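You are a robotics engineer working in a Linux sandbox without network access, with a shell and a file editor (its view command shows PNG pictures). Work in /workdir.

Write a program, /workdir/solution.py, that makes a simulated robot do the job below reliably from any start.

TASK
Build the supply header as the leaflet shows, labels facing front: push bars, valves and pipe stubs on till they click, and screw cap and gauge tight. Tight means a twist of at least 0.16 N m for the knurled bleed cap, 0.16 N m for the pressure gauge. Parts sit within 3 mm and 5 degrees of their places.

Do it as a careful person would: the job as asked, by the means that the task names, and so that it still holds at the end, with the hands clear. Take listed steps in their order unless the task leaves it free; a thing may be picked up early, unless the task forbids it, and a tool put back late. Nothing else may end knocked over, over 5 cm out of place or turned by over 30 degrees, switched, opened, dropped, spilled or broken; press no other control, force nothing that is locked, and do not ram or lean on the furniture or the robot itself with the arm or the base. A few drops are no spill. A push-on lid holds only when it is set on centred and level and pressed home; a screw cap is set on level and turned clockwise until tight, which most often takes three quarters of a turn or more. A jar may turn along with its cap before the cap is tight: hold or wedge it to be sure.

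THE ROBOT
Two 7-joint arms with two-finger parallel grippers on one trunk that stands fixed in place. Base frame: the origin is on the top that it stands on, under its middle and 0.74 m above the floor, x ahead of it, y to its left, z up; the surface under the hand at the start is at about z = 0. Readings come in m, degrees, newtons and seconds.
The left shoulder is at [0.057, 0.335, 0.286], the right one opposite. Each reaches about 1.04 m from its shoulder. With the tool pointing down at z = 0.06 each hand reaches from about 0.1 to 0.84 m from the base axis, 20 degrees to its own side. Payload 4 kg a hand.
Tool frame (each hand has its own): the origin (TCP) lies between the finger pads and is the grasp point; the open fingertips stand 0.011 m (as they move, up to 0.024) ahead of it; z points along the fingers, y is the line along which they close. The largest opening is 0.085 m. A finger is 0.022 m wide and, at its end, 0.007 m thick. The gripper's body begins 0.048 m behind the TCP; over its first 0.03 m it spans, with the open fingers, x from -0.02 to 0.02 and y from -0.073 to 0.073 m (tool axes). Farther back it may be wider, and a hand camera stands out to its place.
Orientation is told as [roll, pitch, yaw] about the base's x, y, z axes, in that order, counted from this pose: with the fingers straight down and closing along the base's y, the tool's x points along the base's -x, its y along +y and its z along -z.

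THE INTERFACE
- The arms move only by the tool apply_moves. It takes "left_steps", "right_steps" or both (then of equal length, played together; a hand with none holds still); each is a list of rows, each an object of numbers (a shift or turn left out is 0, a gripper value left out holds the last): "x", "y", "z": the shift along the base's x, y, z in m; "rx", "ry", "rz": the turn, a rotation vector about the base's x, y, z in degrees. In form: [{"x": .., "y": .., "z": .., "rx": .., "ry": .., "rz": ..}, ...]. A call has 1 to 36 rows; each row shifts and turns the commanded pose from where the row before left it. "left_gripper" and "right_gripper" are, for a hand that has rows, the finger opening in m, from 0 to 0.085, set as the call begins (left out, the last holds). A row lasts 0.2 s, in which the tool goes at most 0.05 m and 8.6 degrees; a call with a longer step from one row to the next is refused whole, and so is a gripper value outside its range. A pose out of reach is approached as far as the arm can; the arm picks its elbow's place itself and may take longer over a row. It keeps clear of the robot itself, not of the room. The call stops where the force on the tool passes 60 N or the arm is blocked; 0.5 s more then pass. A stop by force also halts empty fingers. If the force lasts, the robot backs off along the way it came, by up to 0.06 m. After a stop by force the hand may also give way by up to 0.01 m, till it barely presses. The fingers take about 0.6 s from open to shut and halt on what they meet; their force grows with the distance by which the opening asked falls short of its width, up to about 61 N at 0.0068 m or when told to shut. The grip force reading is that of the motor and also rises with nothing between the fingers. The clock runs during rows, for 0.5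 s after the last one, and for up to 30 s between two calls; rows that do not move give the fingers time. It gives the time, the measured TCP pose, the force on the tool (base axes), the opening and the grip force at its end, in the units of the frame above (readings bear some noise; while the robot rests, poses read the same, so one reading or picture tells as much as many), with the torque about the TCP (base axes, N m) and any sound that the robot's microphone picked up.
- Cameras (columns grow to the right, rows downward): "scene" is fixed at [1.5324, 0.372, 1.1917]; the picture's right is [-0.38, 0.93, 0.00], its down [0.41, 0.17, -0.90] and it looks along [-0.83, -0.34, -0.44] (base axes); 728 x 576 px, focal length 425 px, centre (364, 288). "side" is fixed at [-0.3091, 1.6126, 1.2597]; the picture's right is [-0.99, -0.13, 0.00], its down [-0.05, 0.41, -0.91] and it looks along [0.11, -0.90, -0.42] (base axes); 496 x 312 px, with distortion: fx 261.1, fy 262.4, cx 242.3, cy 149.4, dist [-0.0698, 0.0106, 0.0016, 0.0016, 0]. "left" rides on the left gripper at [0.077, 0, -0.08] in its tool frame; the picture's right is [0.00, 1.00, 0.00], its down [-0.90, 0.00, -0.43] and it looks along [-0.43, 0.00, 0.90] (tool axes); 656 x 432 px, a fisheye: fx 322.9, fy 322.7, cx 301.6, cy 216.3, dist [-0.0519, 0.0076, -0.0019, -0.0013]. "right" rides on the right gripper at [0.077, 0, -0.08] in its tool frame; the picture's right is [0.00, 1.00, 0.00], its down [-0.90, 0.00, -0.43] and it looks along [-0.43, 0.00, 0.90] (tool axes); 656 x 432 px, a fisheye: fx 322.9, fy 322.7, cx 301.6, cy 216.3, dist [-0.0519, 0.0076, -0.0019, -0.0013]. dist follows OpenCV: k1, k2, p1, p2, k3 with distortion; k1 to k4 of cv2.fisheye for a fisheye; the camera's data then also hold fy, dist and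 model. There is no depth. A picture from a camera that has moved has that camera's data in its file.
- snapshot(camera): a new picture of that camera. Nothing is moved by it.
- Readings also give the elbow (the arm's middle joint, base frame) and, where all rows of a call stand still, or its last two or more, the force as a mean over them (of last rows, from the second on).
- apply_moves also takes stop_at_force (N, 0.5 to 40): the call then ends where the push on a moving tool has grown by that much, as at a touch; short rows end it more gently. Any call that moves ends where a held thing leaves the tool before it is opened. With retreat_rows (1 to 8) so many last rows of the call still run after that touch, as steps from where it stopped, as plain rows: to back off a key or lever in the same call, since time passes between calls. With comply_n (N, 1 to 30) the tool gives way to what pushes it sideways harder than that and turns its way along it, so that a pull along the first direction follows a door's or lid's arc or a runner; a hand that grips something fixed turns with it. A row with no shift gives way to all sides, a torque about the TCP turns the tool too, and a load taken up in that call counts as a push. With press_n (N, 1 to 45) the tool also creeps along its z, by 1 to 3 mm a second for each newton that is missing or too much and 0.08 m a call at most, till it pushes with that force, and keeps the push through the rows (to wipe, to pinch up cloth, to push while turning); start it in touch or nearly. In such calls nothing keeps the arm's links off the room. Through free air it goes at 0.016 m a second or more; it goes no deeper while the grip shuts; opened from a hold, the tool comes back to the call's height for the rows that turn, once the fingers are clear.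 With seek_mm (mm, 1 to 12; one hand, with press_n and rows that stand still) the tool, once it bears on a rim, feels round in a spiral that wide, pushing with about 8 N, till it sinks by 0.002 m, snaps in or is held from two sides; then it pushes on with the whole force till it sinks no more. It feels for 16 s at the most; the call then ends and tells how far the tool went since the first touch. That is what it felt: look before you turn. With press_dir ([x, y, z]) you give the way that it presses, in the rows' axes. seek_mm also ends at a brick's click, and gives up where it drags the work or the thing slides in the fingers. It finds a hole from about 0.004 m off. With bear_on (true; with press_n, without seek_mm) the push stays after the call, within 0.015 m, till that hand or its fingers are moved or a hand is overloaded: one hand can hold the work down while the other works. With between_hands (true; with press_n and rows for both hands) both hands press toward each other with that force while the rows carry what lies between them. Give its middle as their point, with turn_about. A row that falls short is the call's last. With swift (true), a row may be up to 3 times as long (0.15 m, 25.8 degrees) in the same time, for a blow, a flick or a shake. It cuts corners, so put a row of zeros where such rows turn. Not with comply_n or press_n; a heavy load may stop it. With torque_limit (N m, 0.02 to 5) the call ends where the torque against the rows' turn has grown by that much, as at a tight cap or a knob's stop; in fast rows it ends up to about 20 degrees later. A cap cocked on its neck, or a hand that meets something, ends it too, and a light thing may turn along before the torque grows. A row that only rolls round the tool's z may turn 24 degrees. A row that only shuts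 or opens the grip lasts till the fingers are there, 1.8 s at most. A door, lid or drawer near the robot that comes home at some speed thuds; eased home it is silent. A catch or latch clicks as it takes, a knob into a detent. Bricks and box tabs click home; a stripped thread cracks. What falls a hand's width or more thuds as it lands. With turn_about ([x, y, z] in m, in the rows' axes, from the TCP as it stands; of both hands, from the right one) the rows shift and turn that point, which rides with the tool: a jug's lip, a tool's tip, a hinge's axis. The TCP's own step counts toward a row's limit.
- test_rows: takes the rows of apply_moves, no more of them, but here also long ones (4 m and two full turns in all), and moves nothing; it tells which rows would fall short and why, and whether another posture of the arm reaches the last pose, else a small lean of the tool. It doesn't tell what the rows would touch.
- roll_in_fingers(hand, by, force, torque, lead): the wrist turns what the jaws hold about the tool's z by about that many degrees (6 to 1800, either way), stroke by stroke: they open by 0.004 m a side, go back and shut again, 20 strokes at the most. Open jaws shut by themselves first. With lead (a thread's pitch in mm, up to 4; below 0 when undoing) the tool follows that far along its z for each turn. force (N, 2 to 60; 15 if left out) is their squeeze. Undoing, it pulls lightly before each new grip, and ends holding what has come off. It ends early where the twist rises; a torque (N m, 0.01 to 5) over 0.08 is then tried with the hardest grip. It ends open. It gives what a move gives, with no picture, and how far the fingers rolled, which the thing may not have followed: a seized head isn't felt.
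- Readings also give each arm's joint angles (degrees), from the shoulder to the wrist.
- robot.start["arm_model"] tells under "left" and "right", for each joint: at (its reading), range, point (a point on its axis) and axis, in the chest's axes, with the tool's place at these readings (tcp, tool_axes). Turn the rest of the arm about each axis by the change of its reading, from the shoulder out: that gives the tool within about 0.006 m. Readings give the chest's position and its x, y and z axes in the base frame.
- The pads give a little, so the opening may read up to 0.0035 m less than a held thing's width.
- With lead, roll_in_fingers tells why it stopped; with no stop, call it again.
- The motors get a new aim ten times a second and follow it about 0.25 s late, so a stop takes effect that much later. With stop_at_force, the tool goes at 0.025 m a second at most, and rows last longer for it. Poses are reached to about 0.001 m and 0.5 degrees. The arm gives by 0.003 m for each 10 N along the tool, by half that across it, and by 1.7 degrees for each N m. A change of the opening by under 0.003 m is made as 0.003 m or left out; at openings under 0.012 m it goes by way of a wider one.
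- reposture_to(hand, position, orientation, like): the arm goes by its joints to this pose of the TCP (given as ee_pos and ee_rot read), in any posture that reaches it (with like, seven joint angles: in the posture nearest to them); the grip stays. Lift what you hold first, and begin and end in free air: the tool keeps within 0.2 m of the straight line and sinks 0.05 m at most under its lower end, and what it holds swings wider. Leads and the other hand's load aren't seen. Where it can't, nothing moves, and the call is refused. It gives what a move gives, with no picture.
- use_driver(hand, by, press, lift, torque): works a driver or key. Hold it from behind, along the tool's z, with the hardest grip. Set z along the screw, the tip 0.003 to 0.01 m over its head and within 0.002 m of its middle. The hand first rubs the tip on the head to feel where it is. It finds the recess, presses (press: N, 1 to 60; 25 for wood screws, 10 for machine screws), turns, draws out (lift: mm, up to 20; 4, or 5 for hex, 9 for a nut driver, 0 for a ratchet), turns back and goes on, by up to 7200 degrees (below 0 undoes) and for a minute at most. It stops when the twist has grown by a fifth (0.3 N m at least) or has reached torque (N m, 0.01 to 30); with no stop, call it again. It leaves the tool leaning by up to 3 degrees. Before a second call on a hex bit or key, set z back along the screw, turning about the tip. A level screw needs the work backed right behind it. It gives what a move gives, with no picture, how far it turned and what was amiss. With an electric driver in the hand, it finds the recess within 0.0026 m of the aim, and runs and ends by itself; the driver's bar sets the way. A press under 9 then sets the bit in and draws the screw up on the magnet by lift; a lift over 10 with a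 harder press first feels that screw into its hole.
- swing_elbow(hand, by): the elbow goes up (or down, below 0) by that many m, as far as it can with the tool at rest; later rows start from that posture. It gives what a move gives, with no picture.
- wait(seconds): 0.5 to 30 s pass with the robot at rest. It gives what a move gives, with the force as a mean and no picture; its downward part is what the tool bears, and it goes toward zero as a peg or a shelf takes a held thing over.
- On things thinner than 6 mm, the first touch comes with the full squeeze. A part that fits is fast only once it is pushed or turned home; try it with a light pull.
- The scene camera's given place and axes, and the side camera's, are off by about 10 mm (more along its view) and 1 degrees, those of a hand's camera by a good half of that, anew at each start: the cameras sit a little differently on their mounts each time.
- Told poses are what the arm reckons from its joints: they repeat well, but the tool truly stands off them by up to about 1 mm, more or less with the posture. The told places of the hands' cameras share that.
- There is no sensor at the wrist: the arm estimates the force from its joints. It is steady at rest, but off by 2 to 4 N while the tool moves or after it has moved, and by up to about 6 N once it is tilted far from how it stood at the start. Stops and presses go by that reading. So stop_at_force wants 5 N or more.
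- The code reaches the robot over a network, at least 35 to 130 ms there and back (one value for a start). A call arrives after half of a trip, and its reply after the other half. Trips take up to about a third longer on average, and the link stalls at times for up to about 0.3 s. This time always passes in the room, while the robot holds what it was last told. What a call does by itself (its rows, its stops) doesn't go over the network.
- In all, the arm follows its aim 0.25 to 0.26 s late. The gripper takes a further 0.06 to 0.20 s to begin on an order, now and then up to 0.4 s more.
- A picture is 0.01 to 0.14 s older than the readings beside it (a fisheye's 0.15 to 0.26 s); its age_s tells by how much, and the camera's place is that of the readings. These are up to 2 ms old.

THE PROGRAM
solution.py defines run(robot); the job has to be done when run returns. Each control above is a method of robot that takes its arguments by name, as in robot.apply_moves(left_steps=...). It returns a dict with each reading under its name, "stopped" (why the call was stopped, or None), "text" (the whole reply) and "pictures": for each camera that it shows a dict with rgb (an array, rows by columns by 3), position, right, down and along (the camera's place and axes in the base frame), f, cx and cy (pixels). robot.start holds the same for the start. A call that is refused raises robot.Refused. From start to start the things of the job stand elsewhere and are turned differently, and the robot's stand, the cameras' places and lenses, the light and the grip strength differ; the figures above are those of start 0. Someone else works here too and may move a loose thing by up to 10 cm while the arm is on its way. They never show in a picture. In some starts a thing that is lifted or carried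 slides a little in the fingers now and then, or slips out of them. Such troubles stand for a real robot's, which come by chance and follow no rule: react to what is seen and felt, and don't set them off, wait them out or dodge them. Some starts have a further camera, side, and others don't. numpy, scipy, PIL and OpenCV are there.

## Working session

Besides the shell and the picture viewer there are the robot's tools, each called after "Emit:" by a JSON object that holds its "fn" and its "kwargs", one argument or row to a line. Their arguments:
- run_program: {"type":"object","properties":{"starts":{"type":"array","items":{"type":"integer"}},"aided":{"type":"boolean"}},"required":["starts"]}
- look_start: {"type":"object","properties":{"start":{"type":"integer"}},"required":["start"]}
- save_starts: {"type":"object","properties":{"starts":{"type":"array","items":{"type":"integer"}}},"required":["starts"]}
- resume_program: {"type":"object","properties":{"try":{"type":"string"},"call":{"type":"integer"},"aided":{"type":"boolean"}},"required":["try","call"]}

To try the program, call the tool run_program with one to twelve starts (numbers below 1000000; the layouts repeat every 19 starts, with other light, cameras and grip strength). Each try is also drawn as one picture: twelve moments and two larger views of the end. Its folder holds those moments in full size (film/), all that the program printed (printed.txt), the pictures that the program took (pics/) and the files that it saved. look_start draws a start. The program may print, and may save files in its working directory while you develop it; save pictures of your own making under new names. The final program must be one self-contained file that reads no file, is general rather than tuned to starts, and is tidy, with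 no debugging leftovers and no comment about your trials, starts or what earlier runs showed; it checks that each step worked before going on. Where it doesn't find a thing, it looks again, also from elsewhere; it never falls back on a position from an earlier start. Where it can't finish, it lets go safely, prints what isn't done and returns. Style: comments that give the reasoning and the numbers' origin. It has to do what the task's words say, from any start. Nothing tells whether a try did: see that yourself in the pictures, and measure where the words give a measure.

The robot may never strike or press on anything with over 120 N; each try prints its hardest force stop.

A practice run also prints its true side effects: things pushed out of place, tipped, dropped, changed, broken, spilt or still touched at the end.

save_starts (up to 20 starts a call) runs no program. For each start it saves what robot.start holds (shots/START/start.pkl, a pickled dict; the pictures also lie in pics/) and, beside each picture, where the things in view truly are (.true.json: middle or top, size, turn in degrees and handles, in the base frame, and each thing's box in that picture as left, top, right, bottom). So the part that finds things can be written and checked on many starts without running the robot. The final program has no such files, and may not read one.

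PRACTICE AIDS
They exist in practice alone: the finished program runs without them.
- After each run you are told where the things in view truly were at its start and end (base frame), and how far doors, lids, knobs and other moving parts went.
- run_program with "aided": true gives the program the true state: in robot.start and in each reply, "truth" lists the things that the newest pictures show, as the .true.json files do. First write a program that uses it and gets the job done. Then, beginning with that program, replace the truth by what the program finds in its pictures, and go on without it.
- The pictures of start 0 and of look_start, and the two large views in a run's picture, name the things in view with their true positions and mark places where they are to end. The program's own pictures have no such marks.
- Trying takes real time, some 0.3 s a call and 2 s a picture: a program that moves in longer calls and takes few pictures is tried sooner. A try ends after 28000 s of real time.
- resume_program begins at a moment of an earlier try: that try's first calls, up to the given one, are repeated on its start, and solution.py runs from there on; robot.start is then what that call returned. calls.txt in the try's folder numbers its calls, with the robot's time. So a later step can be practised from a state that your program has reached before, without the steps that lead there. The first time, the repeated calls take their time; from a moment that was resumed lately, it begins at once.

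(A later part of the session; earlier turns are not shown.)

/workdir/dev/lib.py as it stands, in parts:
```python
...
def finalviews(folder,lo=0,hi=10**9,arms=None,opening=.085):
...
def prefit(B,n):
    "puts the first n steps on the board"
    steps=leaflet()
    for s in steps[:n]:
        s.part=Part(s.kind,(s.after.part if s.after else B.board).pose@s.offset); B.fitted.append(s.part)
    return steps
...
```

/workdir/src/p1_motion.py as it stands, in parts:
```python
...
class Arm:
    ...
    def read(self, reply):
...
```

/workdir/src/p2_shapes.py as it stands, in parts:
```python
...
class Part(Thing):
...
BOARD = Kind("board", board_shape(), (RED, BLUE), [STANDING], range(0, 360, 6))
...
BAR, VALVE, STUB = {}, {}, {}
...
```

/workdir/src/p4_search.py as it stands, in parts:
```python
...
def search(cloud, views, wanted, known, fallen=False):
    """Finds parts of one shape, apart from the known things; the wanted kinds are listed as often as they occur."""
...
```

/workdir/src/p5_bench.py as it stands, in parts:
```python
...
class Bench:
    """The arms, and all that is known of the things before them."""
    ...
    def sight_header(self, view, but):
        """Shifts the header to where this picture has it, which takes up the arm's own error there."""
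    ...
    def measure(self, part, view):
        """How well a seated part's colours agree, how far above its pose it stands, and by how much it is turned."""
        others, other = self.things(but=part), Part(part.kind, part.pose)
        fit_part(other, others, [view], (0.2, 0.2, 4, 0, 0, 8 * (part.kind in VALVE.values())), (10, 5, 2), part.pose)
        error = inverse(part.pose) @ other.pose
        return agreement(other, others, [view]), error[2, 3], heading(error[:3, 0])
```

View /tmp/a.png

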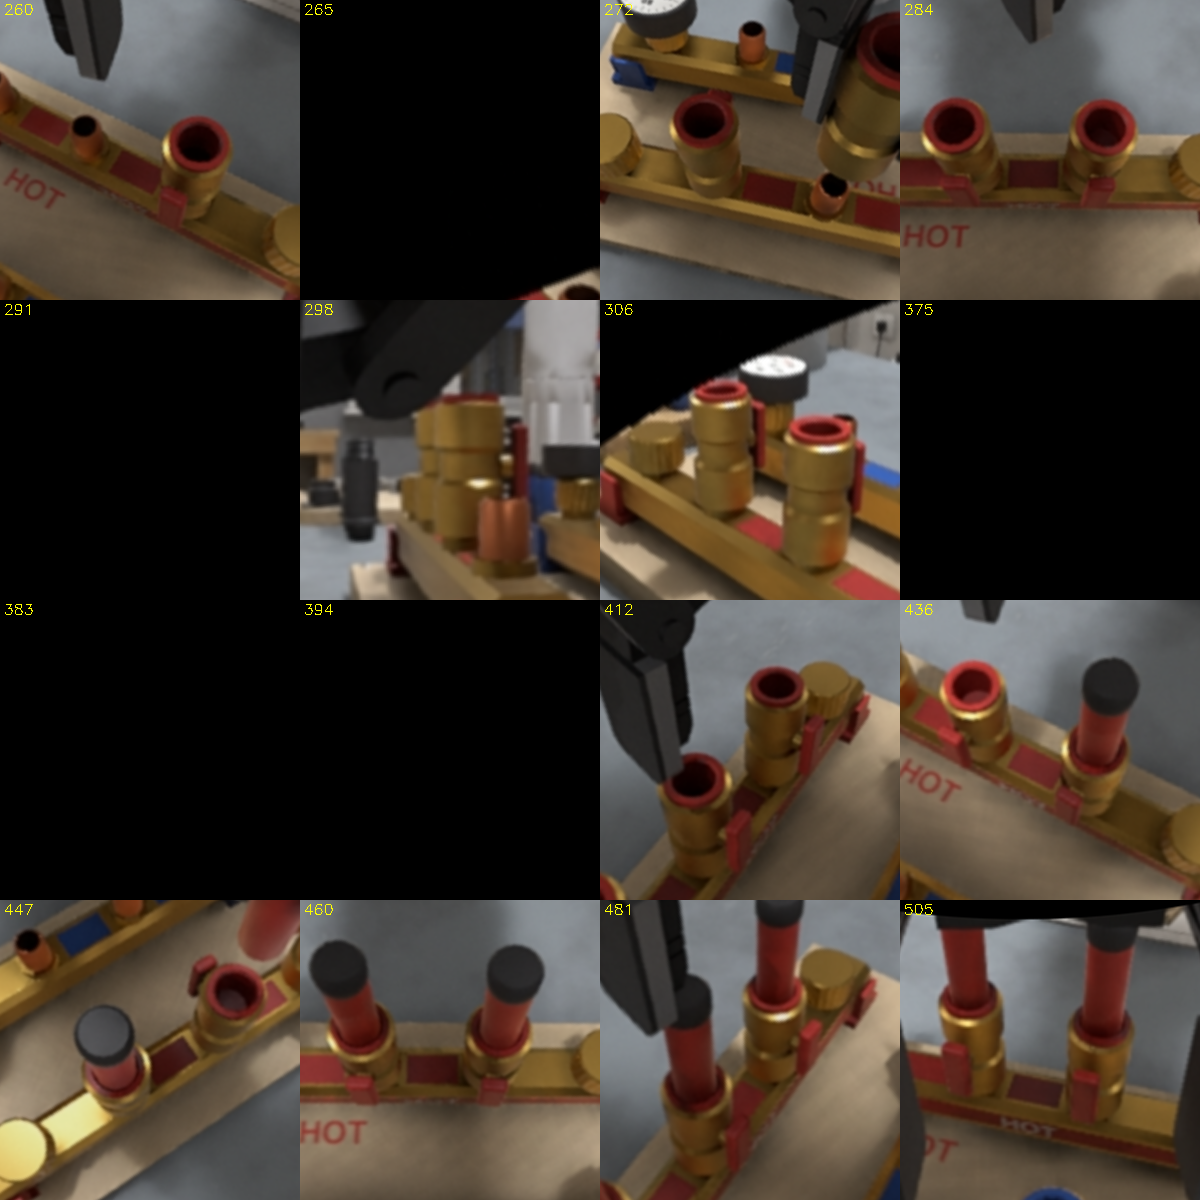

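```bash
cd /workdir; export OMP_NUM_THREADS=1 OPENBLAS_NUM_THREADS=1; nproc; uptime; echo "def fmt(*a): return ''" >> dev/lib.py; cat > /tmp/g3.py <<'E'
exec(open('/workdir/dev/lib.py').read())
class Rb: start=pickle.load(open('/workdir/shots/245/start.pkl','rb'))
B=Bench(Rb); cal,base=pickle.load(open('/tmp/b245.pkl','rb')); B.board=Part(BOARD,base)
for a in B.arms: a.mount,a.grey=cal[a.name]
V=lambda n:finalviews('runs/023_start245',n,n,{a.name:a for a in B.arms},.06)[0]
# picture -> number of steps on
for n,k in ((260,5),(284,6),(412,7),(436,8),(460,9),(481,10),(505,11),(527,12),(629,13),(640,13),(654,13),(665,13),(676,13),(688,13),(710,14),(732,15),(753,16),(765,16)):
    B.fitted=[]; B.board.pose=base.copy(); steps=prefit(B,k); v=V(n)
    B.sight_header(v,but=steps[k-1].part)
    out=[]
    for s in steps[:k]:
        if s.kind in VALVE.values():
            c,h,y=B.measure(s.part,v); out.append('%s%.0f:%5.1f(%.2f)'%(s.kind.name[0],s.part.pose[1,3]*1e3,y,c))
    print(n,*out)
E
time python3 /tmp/g3.py
```

```text
1
 12:43:43 up  5:28,  0 users,  load average: 0.00, 0.25, 0.34
260 r271:  0.9(0.92)
284 r272: -2.1(0.93) r329: -0.9(0.93)
412 r271: -1.3(0.87) r328: -1.2(0.89) r385: -1.1(0.92)
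436 r272: -3.2(0.84) r329: -1.7(0.89) r386: -0.3(0.87)
460 r272: -4.5(0.86) r329:  0.8(0.79) r386: -0.2(0.90)
481 r272: -3.7(0.86) r329: -1.7(0.82) r386: -0.0(0.80)
505 r272: -5.0(0.87) r329: -1.0(0.89) r386:  0.0(0.80) b272: -0.1(0.94)
527 r272: -4.0(0.92) r329: -0.9(0.84) r386:  0.1(0.89) b272:  0.5(0.93) b329:  0.7(0.89)
629 r272: -0.0(0.80) r329: -2.5(0.92) r386: -0.1(0.89) b272: -1.2(0.95) b329:  0.0(0.91) b386: -5.5(0.91)
640 r272:  0.0(0.80) r329: -2.6(0.91) r386:  0.5(0.88) b272: -1.1(0.94) b329: -0.1(0.91) b386: -5.0(0.91)
654 r271: -0.0(0.80) r328: -2.7(0.91) r385:  0.5(0.90) b271: -0.4(0.95) b328:  0.3(0.90) b385: -4.8(0.91)
665 r271:  0.1(0.80) r328: -2.3(0.91) r385:  0.1(0.88) b271: -0.9(0.95) b328:  0.1(0.92) b385: -5.6(0.91)
676 r271:  0.0(0.80) r328: -2.7(0.92) r385:  0.2(0.87) b271: -1.2(0.95) b328: -0.2(0.90) b385: -5.4(0.90)
688 r271: -0.0(0.80) r328: -2.7(0.92) r385:  0.4(0.89) b271: -1.2(0.94) b328:  0.0(0.90) b385: -6.1(0.92)
710 r272: -4.6(0.86) r329: -0.4(0.88) r386: -0.0(0.80) b271: -0.5(0.89) b328: -0.1(0.95) b385: -6.1(0.94)
732 r272: -3.6(0.85) r329: -1.3(0.86) r386:  0.0(0.87) b272: -0.1(0.87) b329:  0.6(0.87) b386: -6.7(0.95)
753 r272:  0.0(0.80) r329: -2.5(0.89) r386:  0.4(0.87) b272: -0.3(0.92) b329:  0.3(0.89) b386: -5.1(0.89)
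765 r272: -0.0(0.80) r329: -2.6(0.90) r386:  0.5(0.87) b272: -0.0(0.91) b329:  0.3(0.89) b386: -1.0(0.88)
real	0m15.925s
user	0m15.058s
sys	0m0.281s
```

```bash
cd /workdir; cat > /tmp/g4.py <<'E'
import glob,re,numpy as np
E={'valve':[], 'stub':[]}
for f in sorted(glob.glob('runs/0[12]*/log.txt')):
    if int(f[5:8])<17: continue
    L=open(f).read().split('\n'); kind=None; last=None; turn=None
    for l in L:
        m=re.match(r'\s*[\d.]+ (red|blue) (valve|stub) ',l)
        if m: kind=m.group(2); last=None; turn=None
        m=re.search(r'  yaw (-?[\d.]+) true\(.*yaw (-?[\d.]+) tilt',l)
        if m:
            y,t=float(m.group(1)),float(m.group(2)); E[kind].append((y,t))
            if turn: print(f[5:17],kind,'meas %.1f true %.1f -> meas %.1f true %.1f'%(*last,y,t),turn)
            last=(y,t); turn=None
        if 'TURN' in l: turn=re.sub(r'from \[.*?\] ','',l.split('TURN',1)[1])[:110]
for k,v in E.items():
    v=np.array(v); v=v[abs(v[:,0])<10]; e=v[:,0]-v[:,1]; print(k,len(v),'err mean %.2f sd %.2f p99 %.1f max %.1f'%(e.mean(),e.std(),np.percentile(abs(e),99),abs(e).max()),'true hist',np.histogram(abs(v[:,1]),[0,1,2,3,4,5,10])[0],'meas hist',np.histogram(abs(v[:,0]),[0,1,1.5,2,2.5,3,4,5,10])[0])
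E
python3 /tmp/g4.py
```

```text
017_start134 valve meas -2.7 true 0.0 -> meas 1.7 true 2.0  left cost 0.3 TURN lean 0 yaw -105 at [308. 485. 124.] by [0. 0. 0.] -0.6Traceback (most recent call last):
  File "/tmp/g4.py", line 12, in <module>
    if turn: print(f[5:17],kind,'meas %.1f true %.1f -> meas %.1f true %.1f'%(*last,y,t),turn)
                                                                             ^^^^^^^^^^^
TypeError: Value after * must be an iterable, not NoneType
```

```bash
cd /workdir; sed -i 's/if turn: print/if turn and last: print/' /tmp/g4.py; python3 /tmp/g4.py; grep -h "  yaw" runs/021_start223/log.txt | head -5
```

```text
017_start134 valve meas -2.7 true 0.0 -> meas 1.7 true 2.0  left cost 0.3 TURN lean 0 yaw -105 at [308. 485. 124.] by [0. 0. 0.] -0.6
017_start134 stub meas -9.7 true -9.9 -> meas 0.6 true -0.0  left cost 4.7 TURN lean 0 yaw -150 at [308. 428. 123.] by [0. 0. 0.] -0.6
017_start134 stub meas -6.6 true -3.9 -> meas 1.7 true 2.1  left cost 4.7 TURN lean 1 yaw -150 at [309. 485. 123.] by [0. 0. 0.] -0.6
017_start134 stub meas 5.4 true 5.1 -> meas -0.1 true 0.1  left cost 7.3 TURN lean 10 yaw -165 at [228. 372. 123.] by [ 0. -0. -0.] -1.0
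017_start137 stub meas 6.3 true 6.0 -> meas 1.0 true -0.0  left cost 4.8 TURN lean 0 yaw 165 at [307. 272. 124.] by [0. 0. 0.] -1.3
017_start137 valve meas -5.3 true -7.0 -> meas -0.6 true -1.0  left cost 2.8 TURN lean 10 yaw 165 at [228. 271. 123.] by [ 0.  0. -0.] -1.0
017_start137 stub meas -4.7 true -6.0 -> meas -0.8 true -1.9  left cost 7.3 TURN lean 10 yaw 165 at [227. 271. 123.] by [ 0.  0. -0.] -1.0
017_start138 valve meas -3.0 true -2.0 -> meas -2.8 true -2.0  left cost 1.3 TURN lean 0 yaw -135 at [224. 485. 124.] by [0. 0. 0.] -0.9
017_start138 valve meas -2.8 true -2.0 -> meas -2.5 true -2.0  left cost 1.3 TURN lean 0 yaw -135 at [224. 486. 124.] by [0. 0. 0.] -0.9
017_start139 valve meas 7.3 true 8.0 -> meas 6.0 true 7.0  left cost 0.3 TURN lean 0 yaw 105 at [308. 128. 124.] by [0. 0. 0.] -1.5
017_start139 valve meas 6.0 true 7.0 -> meas 6.3 true 7.0  left cost 0.3 TURN lean 0 yaw 105 at [308. 128. 124.] by [0. 0. 0.] -1.0
017_start139 stub meas -9.7 true -9.0 -> meas 1.0 true 1.0  left cost 4.7 TURN lean 0 yaw 135 at [308.  71. 124.] by [0. 0. 0.] -0.5
017_start139 stub meas 7.8 true 7.0 -> meas 0.1 true -1.0  right cost 4.7 TURN lean 0 yaw -120 at [308. 128. 124.] by [0. 0. 0.] -1.6
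017_start139 valve meas -8.0 true -6.9 -> meas -6.6 true -5.9  right cost 0.2 TURN lean 0 yaw -105 at [223. 185. 124.] by [0. 0. 0.] -1.0
017_start139 valve meas -6.6 true -5.9 -> meas -6.6 true -5.9  right cost 0.2 TURN lean 0 yaw -105 at [224. 185. 125.] by [0. 0. 0.] -1.0
017_start142 valve meas 5.4 true 5.1 -> meas -1.1 true 0.1  left cost 0.3 TURN lean 0 yaw -165 at [308. 371. 124.] by [0. 0. 0.] -1.0
017_start142 stub meas -8.9 true -6.9 -> meas 1.5 true 2.1  left cost 4.7 TURN lean 0 yaw -150 at [308. 485. 124.] by [0. 0. 0.] -0.6
017_start142 valve meas -5.1 true -5.9 -> meas -1.5 true -0.8  left cost 3.3 TURN lean 10 yaw -165 at [228. 372. 124.] by [-0.  0. -0.] -1.4
017_start149 valve meas -7.8 true -6.9 -> meas -3.0 true -2.9  left cost 0.2 TURN lean 0 yaw 150 at [307. 171. 124.] by [0. 0. 0.] -1.4
017_start149 valve meas -3.0 true -2.9 -> meas -2.5 true -2.9  left cost 0.2 TURN lean 0 yaw 150 at [307. 171. 124.] by [0. 0. 0.] -1.1
017_start149 stub meas -3.6 true -2.9 -> meas -4.4 true -2.9  left cost 4.7 TURN lean 0 yaw 150 at [307. 171. 124.] by [0. 0. 0.] -1.1
017_start149 stub meas -4.4 true -2.9 -> meas -4.0 true -2.9  left cost 4.7 TURN lean 0 yaw 150 at [307. 171. 124.] by [0. 0. 0.] -1.1
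017_start149 valve meas -14.0 true -28.9 -> meas -17.4 true -17.9  left cost 4.3 TURN lean 10 yaw 165 at [228. 285. 123.] by [ 0.  1. -0.] -1.4
017_start149 valve meas -17.4 true -17.9 -> meas -1.4 true -0.9  left cost 4.3 TURN lean 10 yaw 165 at [228. 285. 124.] by [ 0.  1. -0.] -0.6
017_start152 valve meas 4.5 true 5.9 -> meas 0.3 true 2.0  left cost 0.5 TURN lean 0 yaw -105 at [308. 385. 124.] by [0. 0. 0.] -0.7
017_start152 stub meas -4.5 true -5.1 -> meas 0.3 true -1.1  left cost 4.8 TURN lean 0 yaw 165 at [308. 272. 124.] by [0. 0. 0.] -1.0
017_start152 stub meas 3.3 true -0.1 -> meas -2.3 true -3.0  left cost 8.6 TURN lean 10 yaw -150 at [228. 331. 123.] by [ 0. -0. -0.] -1.0
017_start155 valve meas -2.7 true -1.1 -> meas 1.3 true 1.9  left cost 0.5 TURN lean 0 yaw -105 at [307. 385. 124.] by [0. 0. 0.] -0.5
017_start155 valve meas -4.8 true -6.1 -> meas -1.2 true -1.1  left cost 3.2 TURN lean 10 yaw 165 at [227. 270. 123.] by [ 0.  0. -0.] -1.0
017_start167 valve meas -3.2 true -4.0 -> meas -0.3 true -1.0  left cost 0.2 TURN lean 0 yaw 135 at [307.  21. 124.] by [0. 0. 0.] -0.6
017_start167 valve meas 7.3 true 7.0 -> meas 6.2 true 6.0  left cost 0.3 TURN lean 0 yaw 105 at [307. 134. 124.] by [0. 0. 0.] -1.0
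017_start167 valve meas 6.2 true 6.0 -> meas 2.7 true 3.0  left cost 0.3 TURN lean 0 yaw 105 at [307. 134. 124.] by [0. 0. 0.] -1.0
018_start170 valve meas -2.8 true -1.0 -> meas -2.0 true -1.0  left cost 1.3 TURN lean 0 yaw -135 at [224. 486. 124.] by [0. 0. 0.] -1.0
018_start179 valve meas 2.7 true 2.0 -> meas 2.3 true 2.0  left cost 0.7 TURN lean 0 yaw 135 at [307. 185. 124.] by [0. 0. 0.] -1.1
018_start179 valve meas 2.3 true 2.0 -> meas 3.4 true 2.0  left cost 0.7 TURN lean 0 yaw 135 at [307. 185. 124.] by [0. 0. 0.] -1.1
018_start179 valve meas 3.4 true 2.0 -> meas 3.2 true 2.0  left cost 0.7 TURN lean 0 yaw 135 at [307. 185. 124.] by [0. 0. 0.] -1.1
018_start180 stub meas -4.8 true -5.0 -> meas -0.8 true -1.0  left cost 4.7 TURN lean 0 yaw -150 at [307. 429. 124.] by [0. 0. 0.] -0.7
018_start180 valve meas -4.0 true -2.1 -> meas -3.6 true -1.0  left cost 1.3 TURN lean 0 yaw -135 at [223. 486. 124.] by [0. 0. 0.] -1.0
018_start180 valve meas -3.6 true -1.0 -> meas -3.1 true -1.0  left cost 1.3 TURN lean 0 yaw -135 at [223. 486. 124.] by [0. 0. 0.] -1.0
018_start180 valve meas -3.1 true -1.0 -> meas -2.3 true -0.0  left cost 1.3 TURN lean 0 yaw -135 at [223. 486. 124.] by [0. 0. 0.] -1.0
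018_start180 stub meas -6.4 true -4.0 -> meas -3.0 true -1.0  left cost 5.3 TURN lean 0 yaw -135 at [223. 486. 124.] by [0. 0. 0.] -1.5
018_start182 valve meas 2.5 true 1.1 -> meas -1.4 true -0.9  right cost 0.2 TURN lean 0 yaw -135 at [307.  70. 124.] by [0. 0. 0.] -0.9
018_start182 stub meas -3.3 true -1.9 -> meas 3.5 true 1.1  left cost 4.7 TURN lean 0 yaw 135 at [307.  70. 124.] by [0. 0. 0.] -0.9
018_start182 stub meas 3.5 true 1.1 -> meas 3.4 true 2.1  left cost 4.7 TURN lean 0 yaw 135 at [307.  70. 124.] by [0. 0. 0.] -0.9
018_start182 stub meas 3.4 true 2.1 -> meas 0.3 true 2.2  left cost 4.7 TURN lean 0 yaw 135 at [307.  70. 124.] by [0. 0. 0.] -0.9
018_start183 valve meas -4.2 true -4.0 -> meas 0.0 true 0.0  left cost 3.2 TURN lean 10 yaw 165 at [228. 271. 124.] by [ 0.  0. -0.] -1.0
019_start185 valve meas -2.4 true -0.2 -> meas 0.3 true 2.9  left cost 0.7 TURN lean 0 yaw -137 at [308. 486. 124.] by [0. 0. 0.] -0.9
019_start185 stub meas 28.8 true 27.9 -> meas 3.2 true 1.9  left cost 4.9 TURN lean 0 yaw -166 at [308. 372. 124.] by [0. 0. 0.] -1.5
019_start186 stub meas 4.8 true 5.0 -> meas 5.7 true 5.0  left cost 4.7 TURN lean 0 yaw 140 at [307.  78. 124.] by [0. 0. 0.] -1.1
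019_start186 stub meas 5.7 true 5.0 -> meas 3.2 true 3.0  left cost 4.7 TURN lean 0 yaw 141 at [307.  78. 124.] by [0. 0. 0.] -1.1
019_start186 stub meas 7.4 true 8.0 -> meas 1.4 true -0.0  left cost 4.7 TURN lean 0 yaw 142 at [307. 135. 124.] by [0. 0. 0.] -1.1
019_start187 valve meas -6.9 true -6.8 -> meas -0.1 true 0.2  left cost 0.2 TURN lean 0 yaw 143 at [307. 171. 123.] by [0. 0. 0.] -1.1
019_start187 valve meas 5.8 true 7.2 -> meas 0.7 true 1.2  left cost 0.7 TURN lean 0 yaw 141 at [307. 228. 124.] by [0. 0. 0.] -1.1
019_start187 stub meas -3.4 true -1.8 -> meas -3.0 true -1.9  right cost 4.8 TURN lean 0 yaw -139 at [307. 171. 124.] by [0. 0. 0.] -1.1
019_start188 stub meas -3.3 true -1.8 -> meas -1.0 true 1.2  left cost 4.8 TURN lean 0 yaw -153 at [308. 386. 125.] by [0. 0. 0.] -1.0
019_start188 valve meas 39.5 true 40.1 -> meas 7.4 true 8.1  left cost 4.5 TURN lean 10 yaw 174 at [227. 328. 124.] by [-1. -3.  0.] -1.0
019_start188 valve meas 7.4 true 8.1 -> meas 1.5 true 2.1  left cost 4.4 TURN lean 10 yaw 172 at [228. 328. 125.] by [-0. -1.  0.] -1.7
019_start189 valve meas -6.6 true -7.0 -> meas -1.4 true -1.0  left cost 0.7 TURN lean 0 yaw -142 at [307. 428. 124.] by [0. 0. 0.] -1.1
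019_start189 valve meas -8.6 true -6.0 -> meas 1.4 true 2.0  left cost 0.9 TURN lean 0 yaw 126 at [307. 485. 124.] by [ 0. -0.  0.] -1.1
019_start192 stub meas -6.1 true -8.0 -> meas -5.6 true -7.0  left cost 4.7 TURN lean 0 yaw -141 at [308. 428. 124.] by [0. 0. 0.] -1.0
019_start192 stub meas -5.6 true -7.0 -> meas -6.2 true -7.0  left cost 4.7 TURN lean 0 yaw -141 at [308. 428. 124.] by [0. 0. 0.] -1.0
019_start192 stub meas -6.2 true -7.0 -> meas -5.3 true -6.0  left cost 4.7 TURN lean 0 yaw -141 at [308. 428. 124.] by [0. 0. 0.] -1.0
019_start192 stub meas -5.3 true -6.0 -> meas -4.6 true -6.0  left cost 4.7 TURN lean 0 yaw -140 at [308. 428. 124.] by [0. 0. 0.] -1.0
019_start192 stub meas -4.6 true -6.0 -> meas -3.8 true -5.0  left cost 4.8 TURN lean 0 yaw -140 at [308. 428. 124.] by [0. 0. 0.] -1.0
019_start192 stub meas -4.2 true -5.0 -> meas -1.4 true -2.0  left cost 7.3 TURN lean 10 yaw -169 at [228. 372. 124.] by [-0.  0. -0.] -1.8
019_start192 stub meas 6.2 true 5.0 -> meas -0.7 true -1.0  left cost 7.0 TURN lean 10 yaw -144 at [228. 430. 124.] by [ 0. -0. -0.] -0.6
019_start195 valve meas 39.8 true 39.0 -> meas -1.2 true -1.0  left cost 0.4 TURN lean 0 yaw -170 at [307. 372. 125.] by [0. 0. 0.] -1.0
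019_start195 valve meas -7.9 true -7.1 -> meas 0.9 true 0.9  left cost 1.5 TURN lean 0 yaw -53 at [223. 486. 125.] by [0. 0. 0.] -1.0
019_start196 valve meas -7.3 true -8.1 -> meas -0.3 true -1.1  left cost 0.2 TURN lean 0 yaw 128 at [308.  71. 124.] by [0. 0. 0.] -1.0
019_start196 stub meas -3.8 true -2.1 -> meas 2.6 true 1.9  left cost 4.7 TURN lean 0 yaw 146 at [308. 128. 124.] by [0. 0. 0.] -0.6
019_start196 valve meas -3.8 true -1.1 -> meas 1.9 true 1.9  right cost 0.8 TURN lean 0 yaw -139 at [223. 185. 125.] by [0. 0. 0.] -1.0
019_start200 valve meas -4.9 true -3.1 -> meas 2.4 true 1.9  left cost 0.8 TURN lean 0 yaw 130 at [222. 129. 123.] by [0. 0. 0.] -1.1
019_start200 valve meas 2.4 true 1.9 -> meas -0.4 true -0.1  left cost 0.8 TURN lean 0 yaw 138 at [222. 129. 123.] by [0. 0. 0.] -1.1
019_start201 valve meas -39.3 true -40.1 -> meas -2.8 true -1.1  left cost 0.8 TURN lean 0 yaw 96 at [307. 185. 124.] by [0. 0. 0.] -1.0
019_start201 valve meas -2.8 true -1.1 -> meas -0.0 true 1.9  left cost 0.7 TURN lean 0 yaw 132 at [307. 185. 124.] by [0. 0. 0.] -1.0
019_start201 stub meas 6.7 true 5.9 -> meas 0.0 true 1.0  left cost 4.7 TURN lean 0 yaw 142 at [307.  71. 124.] by [0. 0. 0.] -1.0
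019_start201 valve meas -2.2 true -0.1 -> meas 0.5 true 2.0  left cost 0.2 TURN lean 0 yaw 133 at [224.  71. 124.] by [0. 0. 0.] -1.0
019_start201 stub meas 3.8 true 2.0 -> meas -2.1 true -2.0  right cost 4.8 TURN lean 0 yaw -131 at [223.  71. 125.] by [0. 0. 0.] -1.0
019_start201 stub meas -40.1 true -40.0 -> meas -0.1 true 1.0  right cost 4.8 TURN lean 0 yaw -85 at [223. 128. 124.] by [ 0. -0.  0.] -1.0
021_start221 valve meas -2.8 true -0.9 -> meas 0.4 true 2.1  left cost 0.9 TURN lean 0 yaw -138 at [307. 385. 125.] by [0. 0. 0.] -0.9
021_start223 valve meas -3.0 true -1.1 -> meas 0.4 true 0.9  left cost 0.8 TURN lean 0 yaw -138 at [307. 428. 124.] by [0. 0. 0.] -1.0
021_start227 valve meas -2.3 true -1.0 -> meas -2.3 true -1.0  left cost 0.3 TURN lean 0 yaw -167 at [307. 371. 124.] by [0. 0. 0.] -1.5
021_start227 valve meas -2.3 true -1.0 -> meas -1.6 true -1.0  left cost 0.3 TURN lean 0 yaw -167 at [307. 371. 124.] by [0. 0. 0.] -1.5
022_start229 valve meas -3.4 true -1.0 -> meas 2.2 true 2.0  left cost 0.7 TURN lean 0 yaw -138 at [308. 484. 124.] by [0. 0. 0.] -1.1
022_start229 valve meas 2.2 true 2.0 -> meas 0.1 true 0.0  left cost 0.7 TURN lean 0 yaw -133 at [308. 484. 124.] by [0. 0. 0.] -1.1
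022_start231 valve meas -2.2 true -0.8 -> meas -1.2 true 1.2  left cost 0.9 TURN lean 0 yaw -137 at [308. 385. 124.] by [0. 0. 0.] -1.2
022_start232 valve meas -5.3 true -6.1 -> meas -6.0 true -6.1  left cost 1.1 TURN lean 0 yaw -140 at [307. 329. 125.] by [0. 0. 0.] -1.0
022_start232 valve meas -6.0 true -6.1 -> meas 0.1 true -0.1  left cost 1.1 TURN lean 0 yaw 129 at [307. 329. 125.] by [0. 0. 0.] -1.0
022_start233 valve meas -3.0 true -0.9 -> meas -1.0 true 1.1  left cost 0.7 TURN lean 0 yaw -138 at [308. 486. 124.] by [0. 0. 0.] -1.0
022_start238 valve meas -2.6 true -3.0 -> meas -0.0 true -0.1  left cost 0.2 TURN lean 0 yaw 132 at [307.  71. 124.] by [0. 0. 0.] -1.0
022_start239 valve meas -2.4 true -0.1 -> meas 0.3 true 2.0  right cost 0.3 TURN lean 0 yaw -137 at [224.  71. 124.] by [0. 0. 0.] -1.0
valve 318 err mean -0.04 sd 2.28 p99 2.6 max 36.8 true hist [154 102  33   3   2  23] meas hist [169  54  23  23  12  11   5  21]
stub 257 err mean 0.16 sd 2.60 p99 2.7 max 38.6 true hist [124  82  24   3   2  21] meas hist [135  35  24  15   9  15   8  16]
 345.0   yaw -0.1 true(0.4 -0.8 -0.2|yaw -0.1 tilt 0/0)
 379.8   yaw -3.0 true(0.3 -0.3 -0.0|yaw -1.1 tilt 0/0)
 401.0   yaw 0.4 true(-0.5 -0.6 0.1|yaw 0.9 tilt 0/0)
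 466.7   yaw 0.4 true(-0.5 -0.4 -0.0|yaw -0.1 tilt 0/0)
 519.0   yaw -0.3 true(0.5 -0.2 -0.2|yaw -0.1 tilt 1/0)
```

```bash
cd /workdir; sed -n 108,150p src/p5_bench.py; sed -n 268,316p src/p7_work.py; grep -n "def agreement" -A26 src/p4_search.py; python3 -c "
import cv2; im=cv2.imread('runs/023_start248/pics/116_right.png')[...,::-1]; print(im[73,228:290:4].tolist())"
```

```text
            calibrate(self.things(), views, (3, 2))
        self.clutter = carve(views, self.things())
        P('survey', len(self.loose), errors(self.loose))

    def confirm(self, view, spot, but):
        """Nothing that stood within a hand's reach of this spot has since been moved, perhaps into the way."""
        for part in self.loose:
            if part is not but and np.linalg.norm((part.middle - spot)[:2]) < 0.18:
                # A part that is there rates over 0.5 even from the worst side, one that is gone about 0.1.
                likeness = agreement(part, self.things(but=part), [view])
                P('      still', part.kind.name, round(likeness, 2)) if likeness < 0.55 else 0
                if likeness < 0.3:
                    raise Trouble(f"a {part.kind.name} is no longer where it was")

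    def locate(self, part, view):
        """Fits a loose part in a picture from above it; one that was set down may have rocked or turned."""
        others, upright, tries = self.things(but=part), abs(part.pose[2, 2]) > 0.9, []
        slack = (3, 3, 0.3, 0, 0, 0 if part.kind.round and upright else 4)
        for x, y in itertools.product((0,) if part.measured else (0, -7, 7), repeat=2):
            other = Part(part.kind, shift(x * MM, y * MM, 0) @ part.pose)
            edges = fit_part(other, others, [view], slack, (10, 5, 2))
            tries.append((edges, agreement(other, others, [view]), other.pose))
        edges, colours, pose = max(tries, key=lambda entry: entry[0] * entry[1] ** 2)
        P('  locate', round(edges, 2), round(colours, 2), fmt(part.pose, pose), errors([Part(part.kind, pose)]))
        # A part that is there rates over 0.5 in both, the bare table under 0.3.
        if edges < 0.35 or colours < 0.5:
            raise Trouble(f"the {part.kind.name} is no longer where it was")
        part.pose = pose
        if part.kind is CAP and not part.measured:
            tell_ends(part, others, [view])
        part.measured = True

    def sight_header(self, view, but):
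        """Shifts the header to where this picture has it, which takes up the arm's own error there."""
        header = [self.board] + self.fitted
        whole = Group(header)
        edges = fit(whole, self.loose, [view], (1.5, 1.5, 1, 0.05, 0.05, 0.2), (5, 2, 2), frame=shift(but.pose[:3, 3]))
        P('  header', round(edges, 2), fmt(shift(but.pose[:3, 3]), whole.pose @ shift(but.pose[:3, 3])))
        for thing in header:
            thing.pose = whole.pose @ thing.pose

    def measure(self, part, view):
        """How well a seated part's colours agree, how far above its pose it stands, and by how much it is turned."""
            raise Trouble(f"the {step.kind.name} " + ("jams on its thread" if cocked else "does not get tight"))

    def look_over(self, part, valve):
        """A picture of the header from above this part, and from the front if a valve's handle is to be seen."""
        arm = next(arm for arm in self.bench.arms if not arm.parked)
        if valve:
            place = np.r_[part.pose[:2, 3], max(part.corners[:, 2].max() + 0.05, 0.17)]
            arm, tool = handiest([((yaw / 45) ** 2 + abs(pitch) / 15 + 30 * up, tool_pose(place + up * UP, yaw, pitch))
                                  for yaw in range(-45, 46, 15) for pitch in (0, 12) for up in (0, 0.03)], self.bench)
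            self.go(arm, tool, grip=0.06)
        view = self.bench.look(arm)
        P(note(self, 'inspect', part))
        return view

    def inspect(self, step, part):
        """Checks in a picture that the part is down on its seat, and turns its valve's handle to the front."""
        valve = part if step.kind in VALVE.values() else step.after.part if step.kind in STUB.values() else None
        for tries_left in range(5, -1, -1):
            view = self.look_over(part, valve)
            self.bench.sight_header(view, but=part)
            part.pose = self.seat(step)
            colours, height, _ = self.bench.measure(part, view)
            P('  inspect', round(colours, 2), round(height * 1e3, 1), offseat(self, step, part))
            # From above, a slim part's height is seen to about 5 mm only; the click or the turns tell the rest.
            if colours < 0.3 or height > (3 if step.after is None else 8) * MM:
                raise Trouble(f"the {step.kind.name} is not down on its seat")
            yaw = self.bench.measure(valve, view)[2] if valve else 0
            P('  yaw', round(yaw, 1), errors([valve])) if valve else 0
            # Of the 5 degrees allowed, one goes to the measurement and, before its stub is on, one to that.
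            # A turn by less than 4 degrees may be lost in the give of the pads, and is tried only twice.
            if abs(yaw) < (4 if tries_left < 4 else 2.2 if part is valve else 3.2):
                return
            if tries_left:
                self.turn_handle(valve, yaw)
        print(f"A {valve.kind.name} stays turned by {yaw:.0f} degrees.")

    def turn_handle(self, valve, yaw):
        move = cheapest(turnings(valve, yaw, self.bench), self.bench)
        if move is None:
            raise Trouble(f"no hand gets at the {valve.kind.name} to turn it")
        arm, tool = move.arm, move.tools[0]
        self.go(arm, raised(tool, HOVER + 0.02), move.path, grip=move.grasp.opening)
        self.descend(move, tool)
        arm.grip(0)
        P('  TURN', describe(move), round(1e3 * (arm.opening - move.grasp.width), 1))
        arm.move([turned @ inverse(tool) @ arm.pose for turned in move.tools[1:]])
        arm.grip(move.grasp.opening)
        arm.rise(HOVER + 0.02)

110:def agreement(part, others, views):
111-    """How well (0 to 1) the pictures show a part's colours where it would have them, and only there."""
112-    samples = template(part.kind, 0)[1]
113-    points = carry(part.pose @ inverse(part.kind.rests[0]), np.vstack([points for _, points, _ in samples]))
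114-    drawn, shown = [np.zeros((0, 8))], [np.zeros((0, 8))]
115-    for view in views:
116-        seen, where = view.find(points)
117-        rays = points[seen] - view.pose[:3, 3]
118-        rays /= np.linalg.norm(rays, axis=1, keepdims=True)
119-        depth, colour = cast([part], view.pose[:3, 3], rays)
120-        other_depth, other_colour = cast(others, view.pose[:3, 3], rays)
121-        # Where something else of like colour shows instead, the pixel says nothing about this part.
122-        telling = (depth < other_depth) | ~np.isin(other_colour, part.kind.colours)
123-        # Nor does a dial that is turned away from the light, and so is as grey as the table.
124-        telling &= (colour != WHITE) | (part.pose[2, 2] > 0.7)
125-        drawn.append(np.eye(8)[np.where(depth < other_depth, colour, GREY)[telling]])
126-        shown.append(view.colours(view.image[where][telling]))
127-    drawn, shown, overlaps = np.vstack(drawn), np.vstack(shown), []
128-    for colours, _, _ in samples:
129-        due, there = (pixels[:, colours].sum(axis=1) for pixels in (drawn, shown))
130-        # A twentieth of the pixels are put down to the wrong colour, so a hidden mark tells nothing.
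131-        doubt = 8 + 0.05 * drawn[:, part.kind.colours].sum()
132-        overlaps.append((2 * due @ there + doubt) / (due.sum() + there.sum() + doubt + 2))
133-    return np.prod(overlaps) ** (1 / len(overlaps))
134-
135-
136-def handle_turn(valve, others, views):
[[168, 163, 152], [255, 250, 207], [255, 255, 255], [255, 255, 255], [255, 255, 255], [255, 255, 255], [255, 255, 254], [255, 255, 253], [255, 255, 250], [255, 255, 245], [255, 255, 241], [255, 255, 235], [255, 255, 225], [255, 245, 196], [104, 87, 62], [82, 77, 69]]
```

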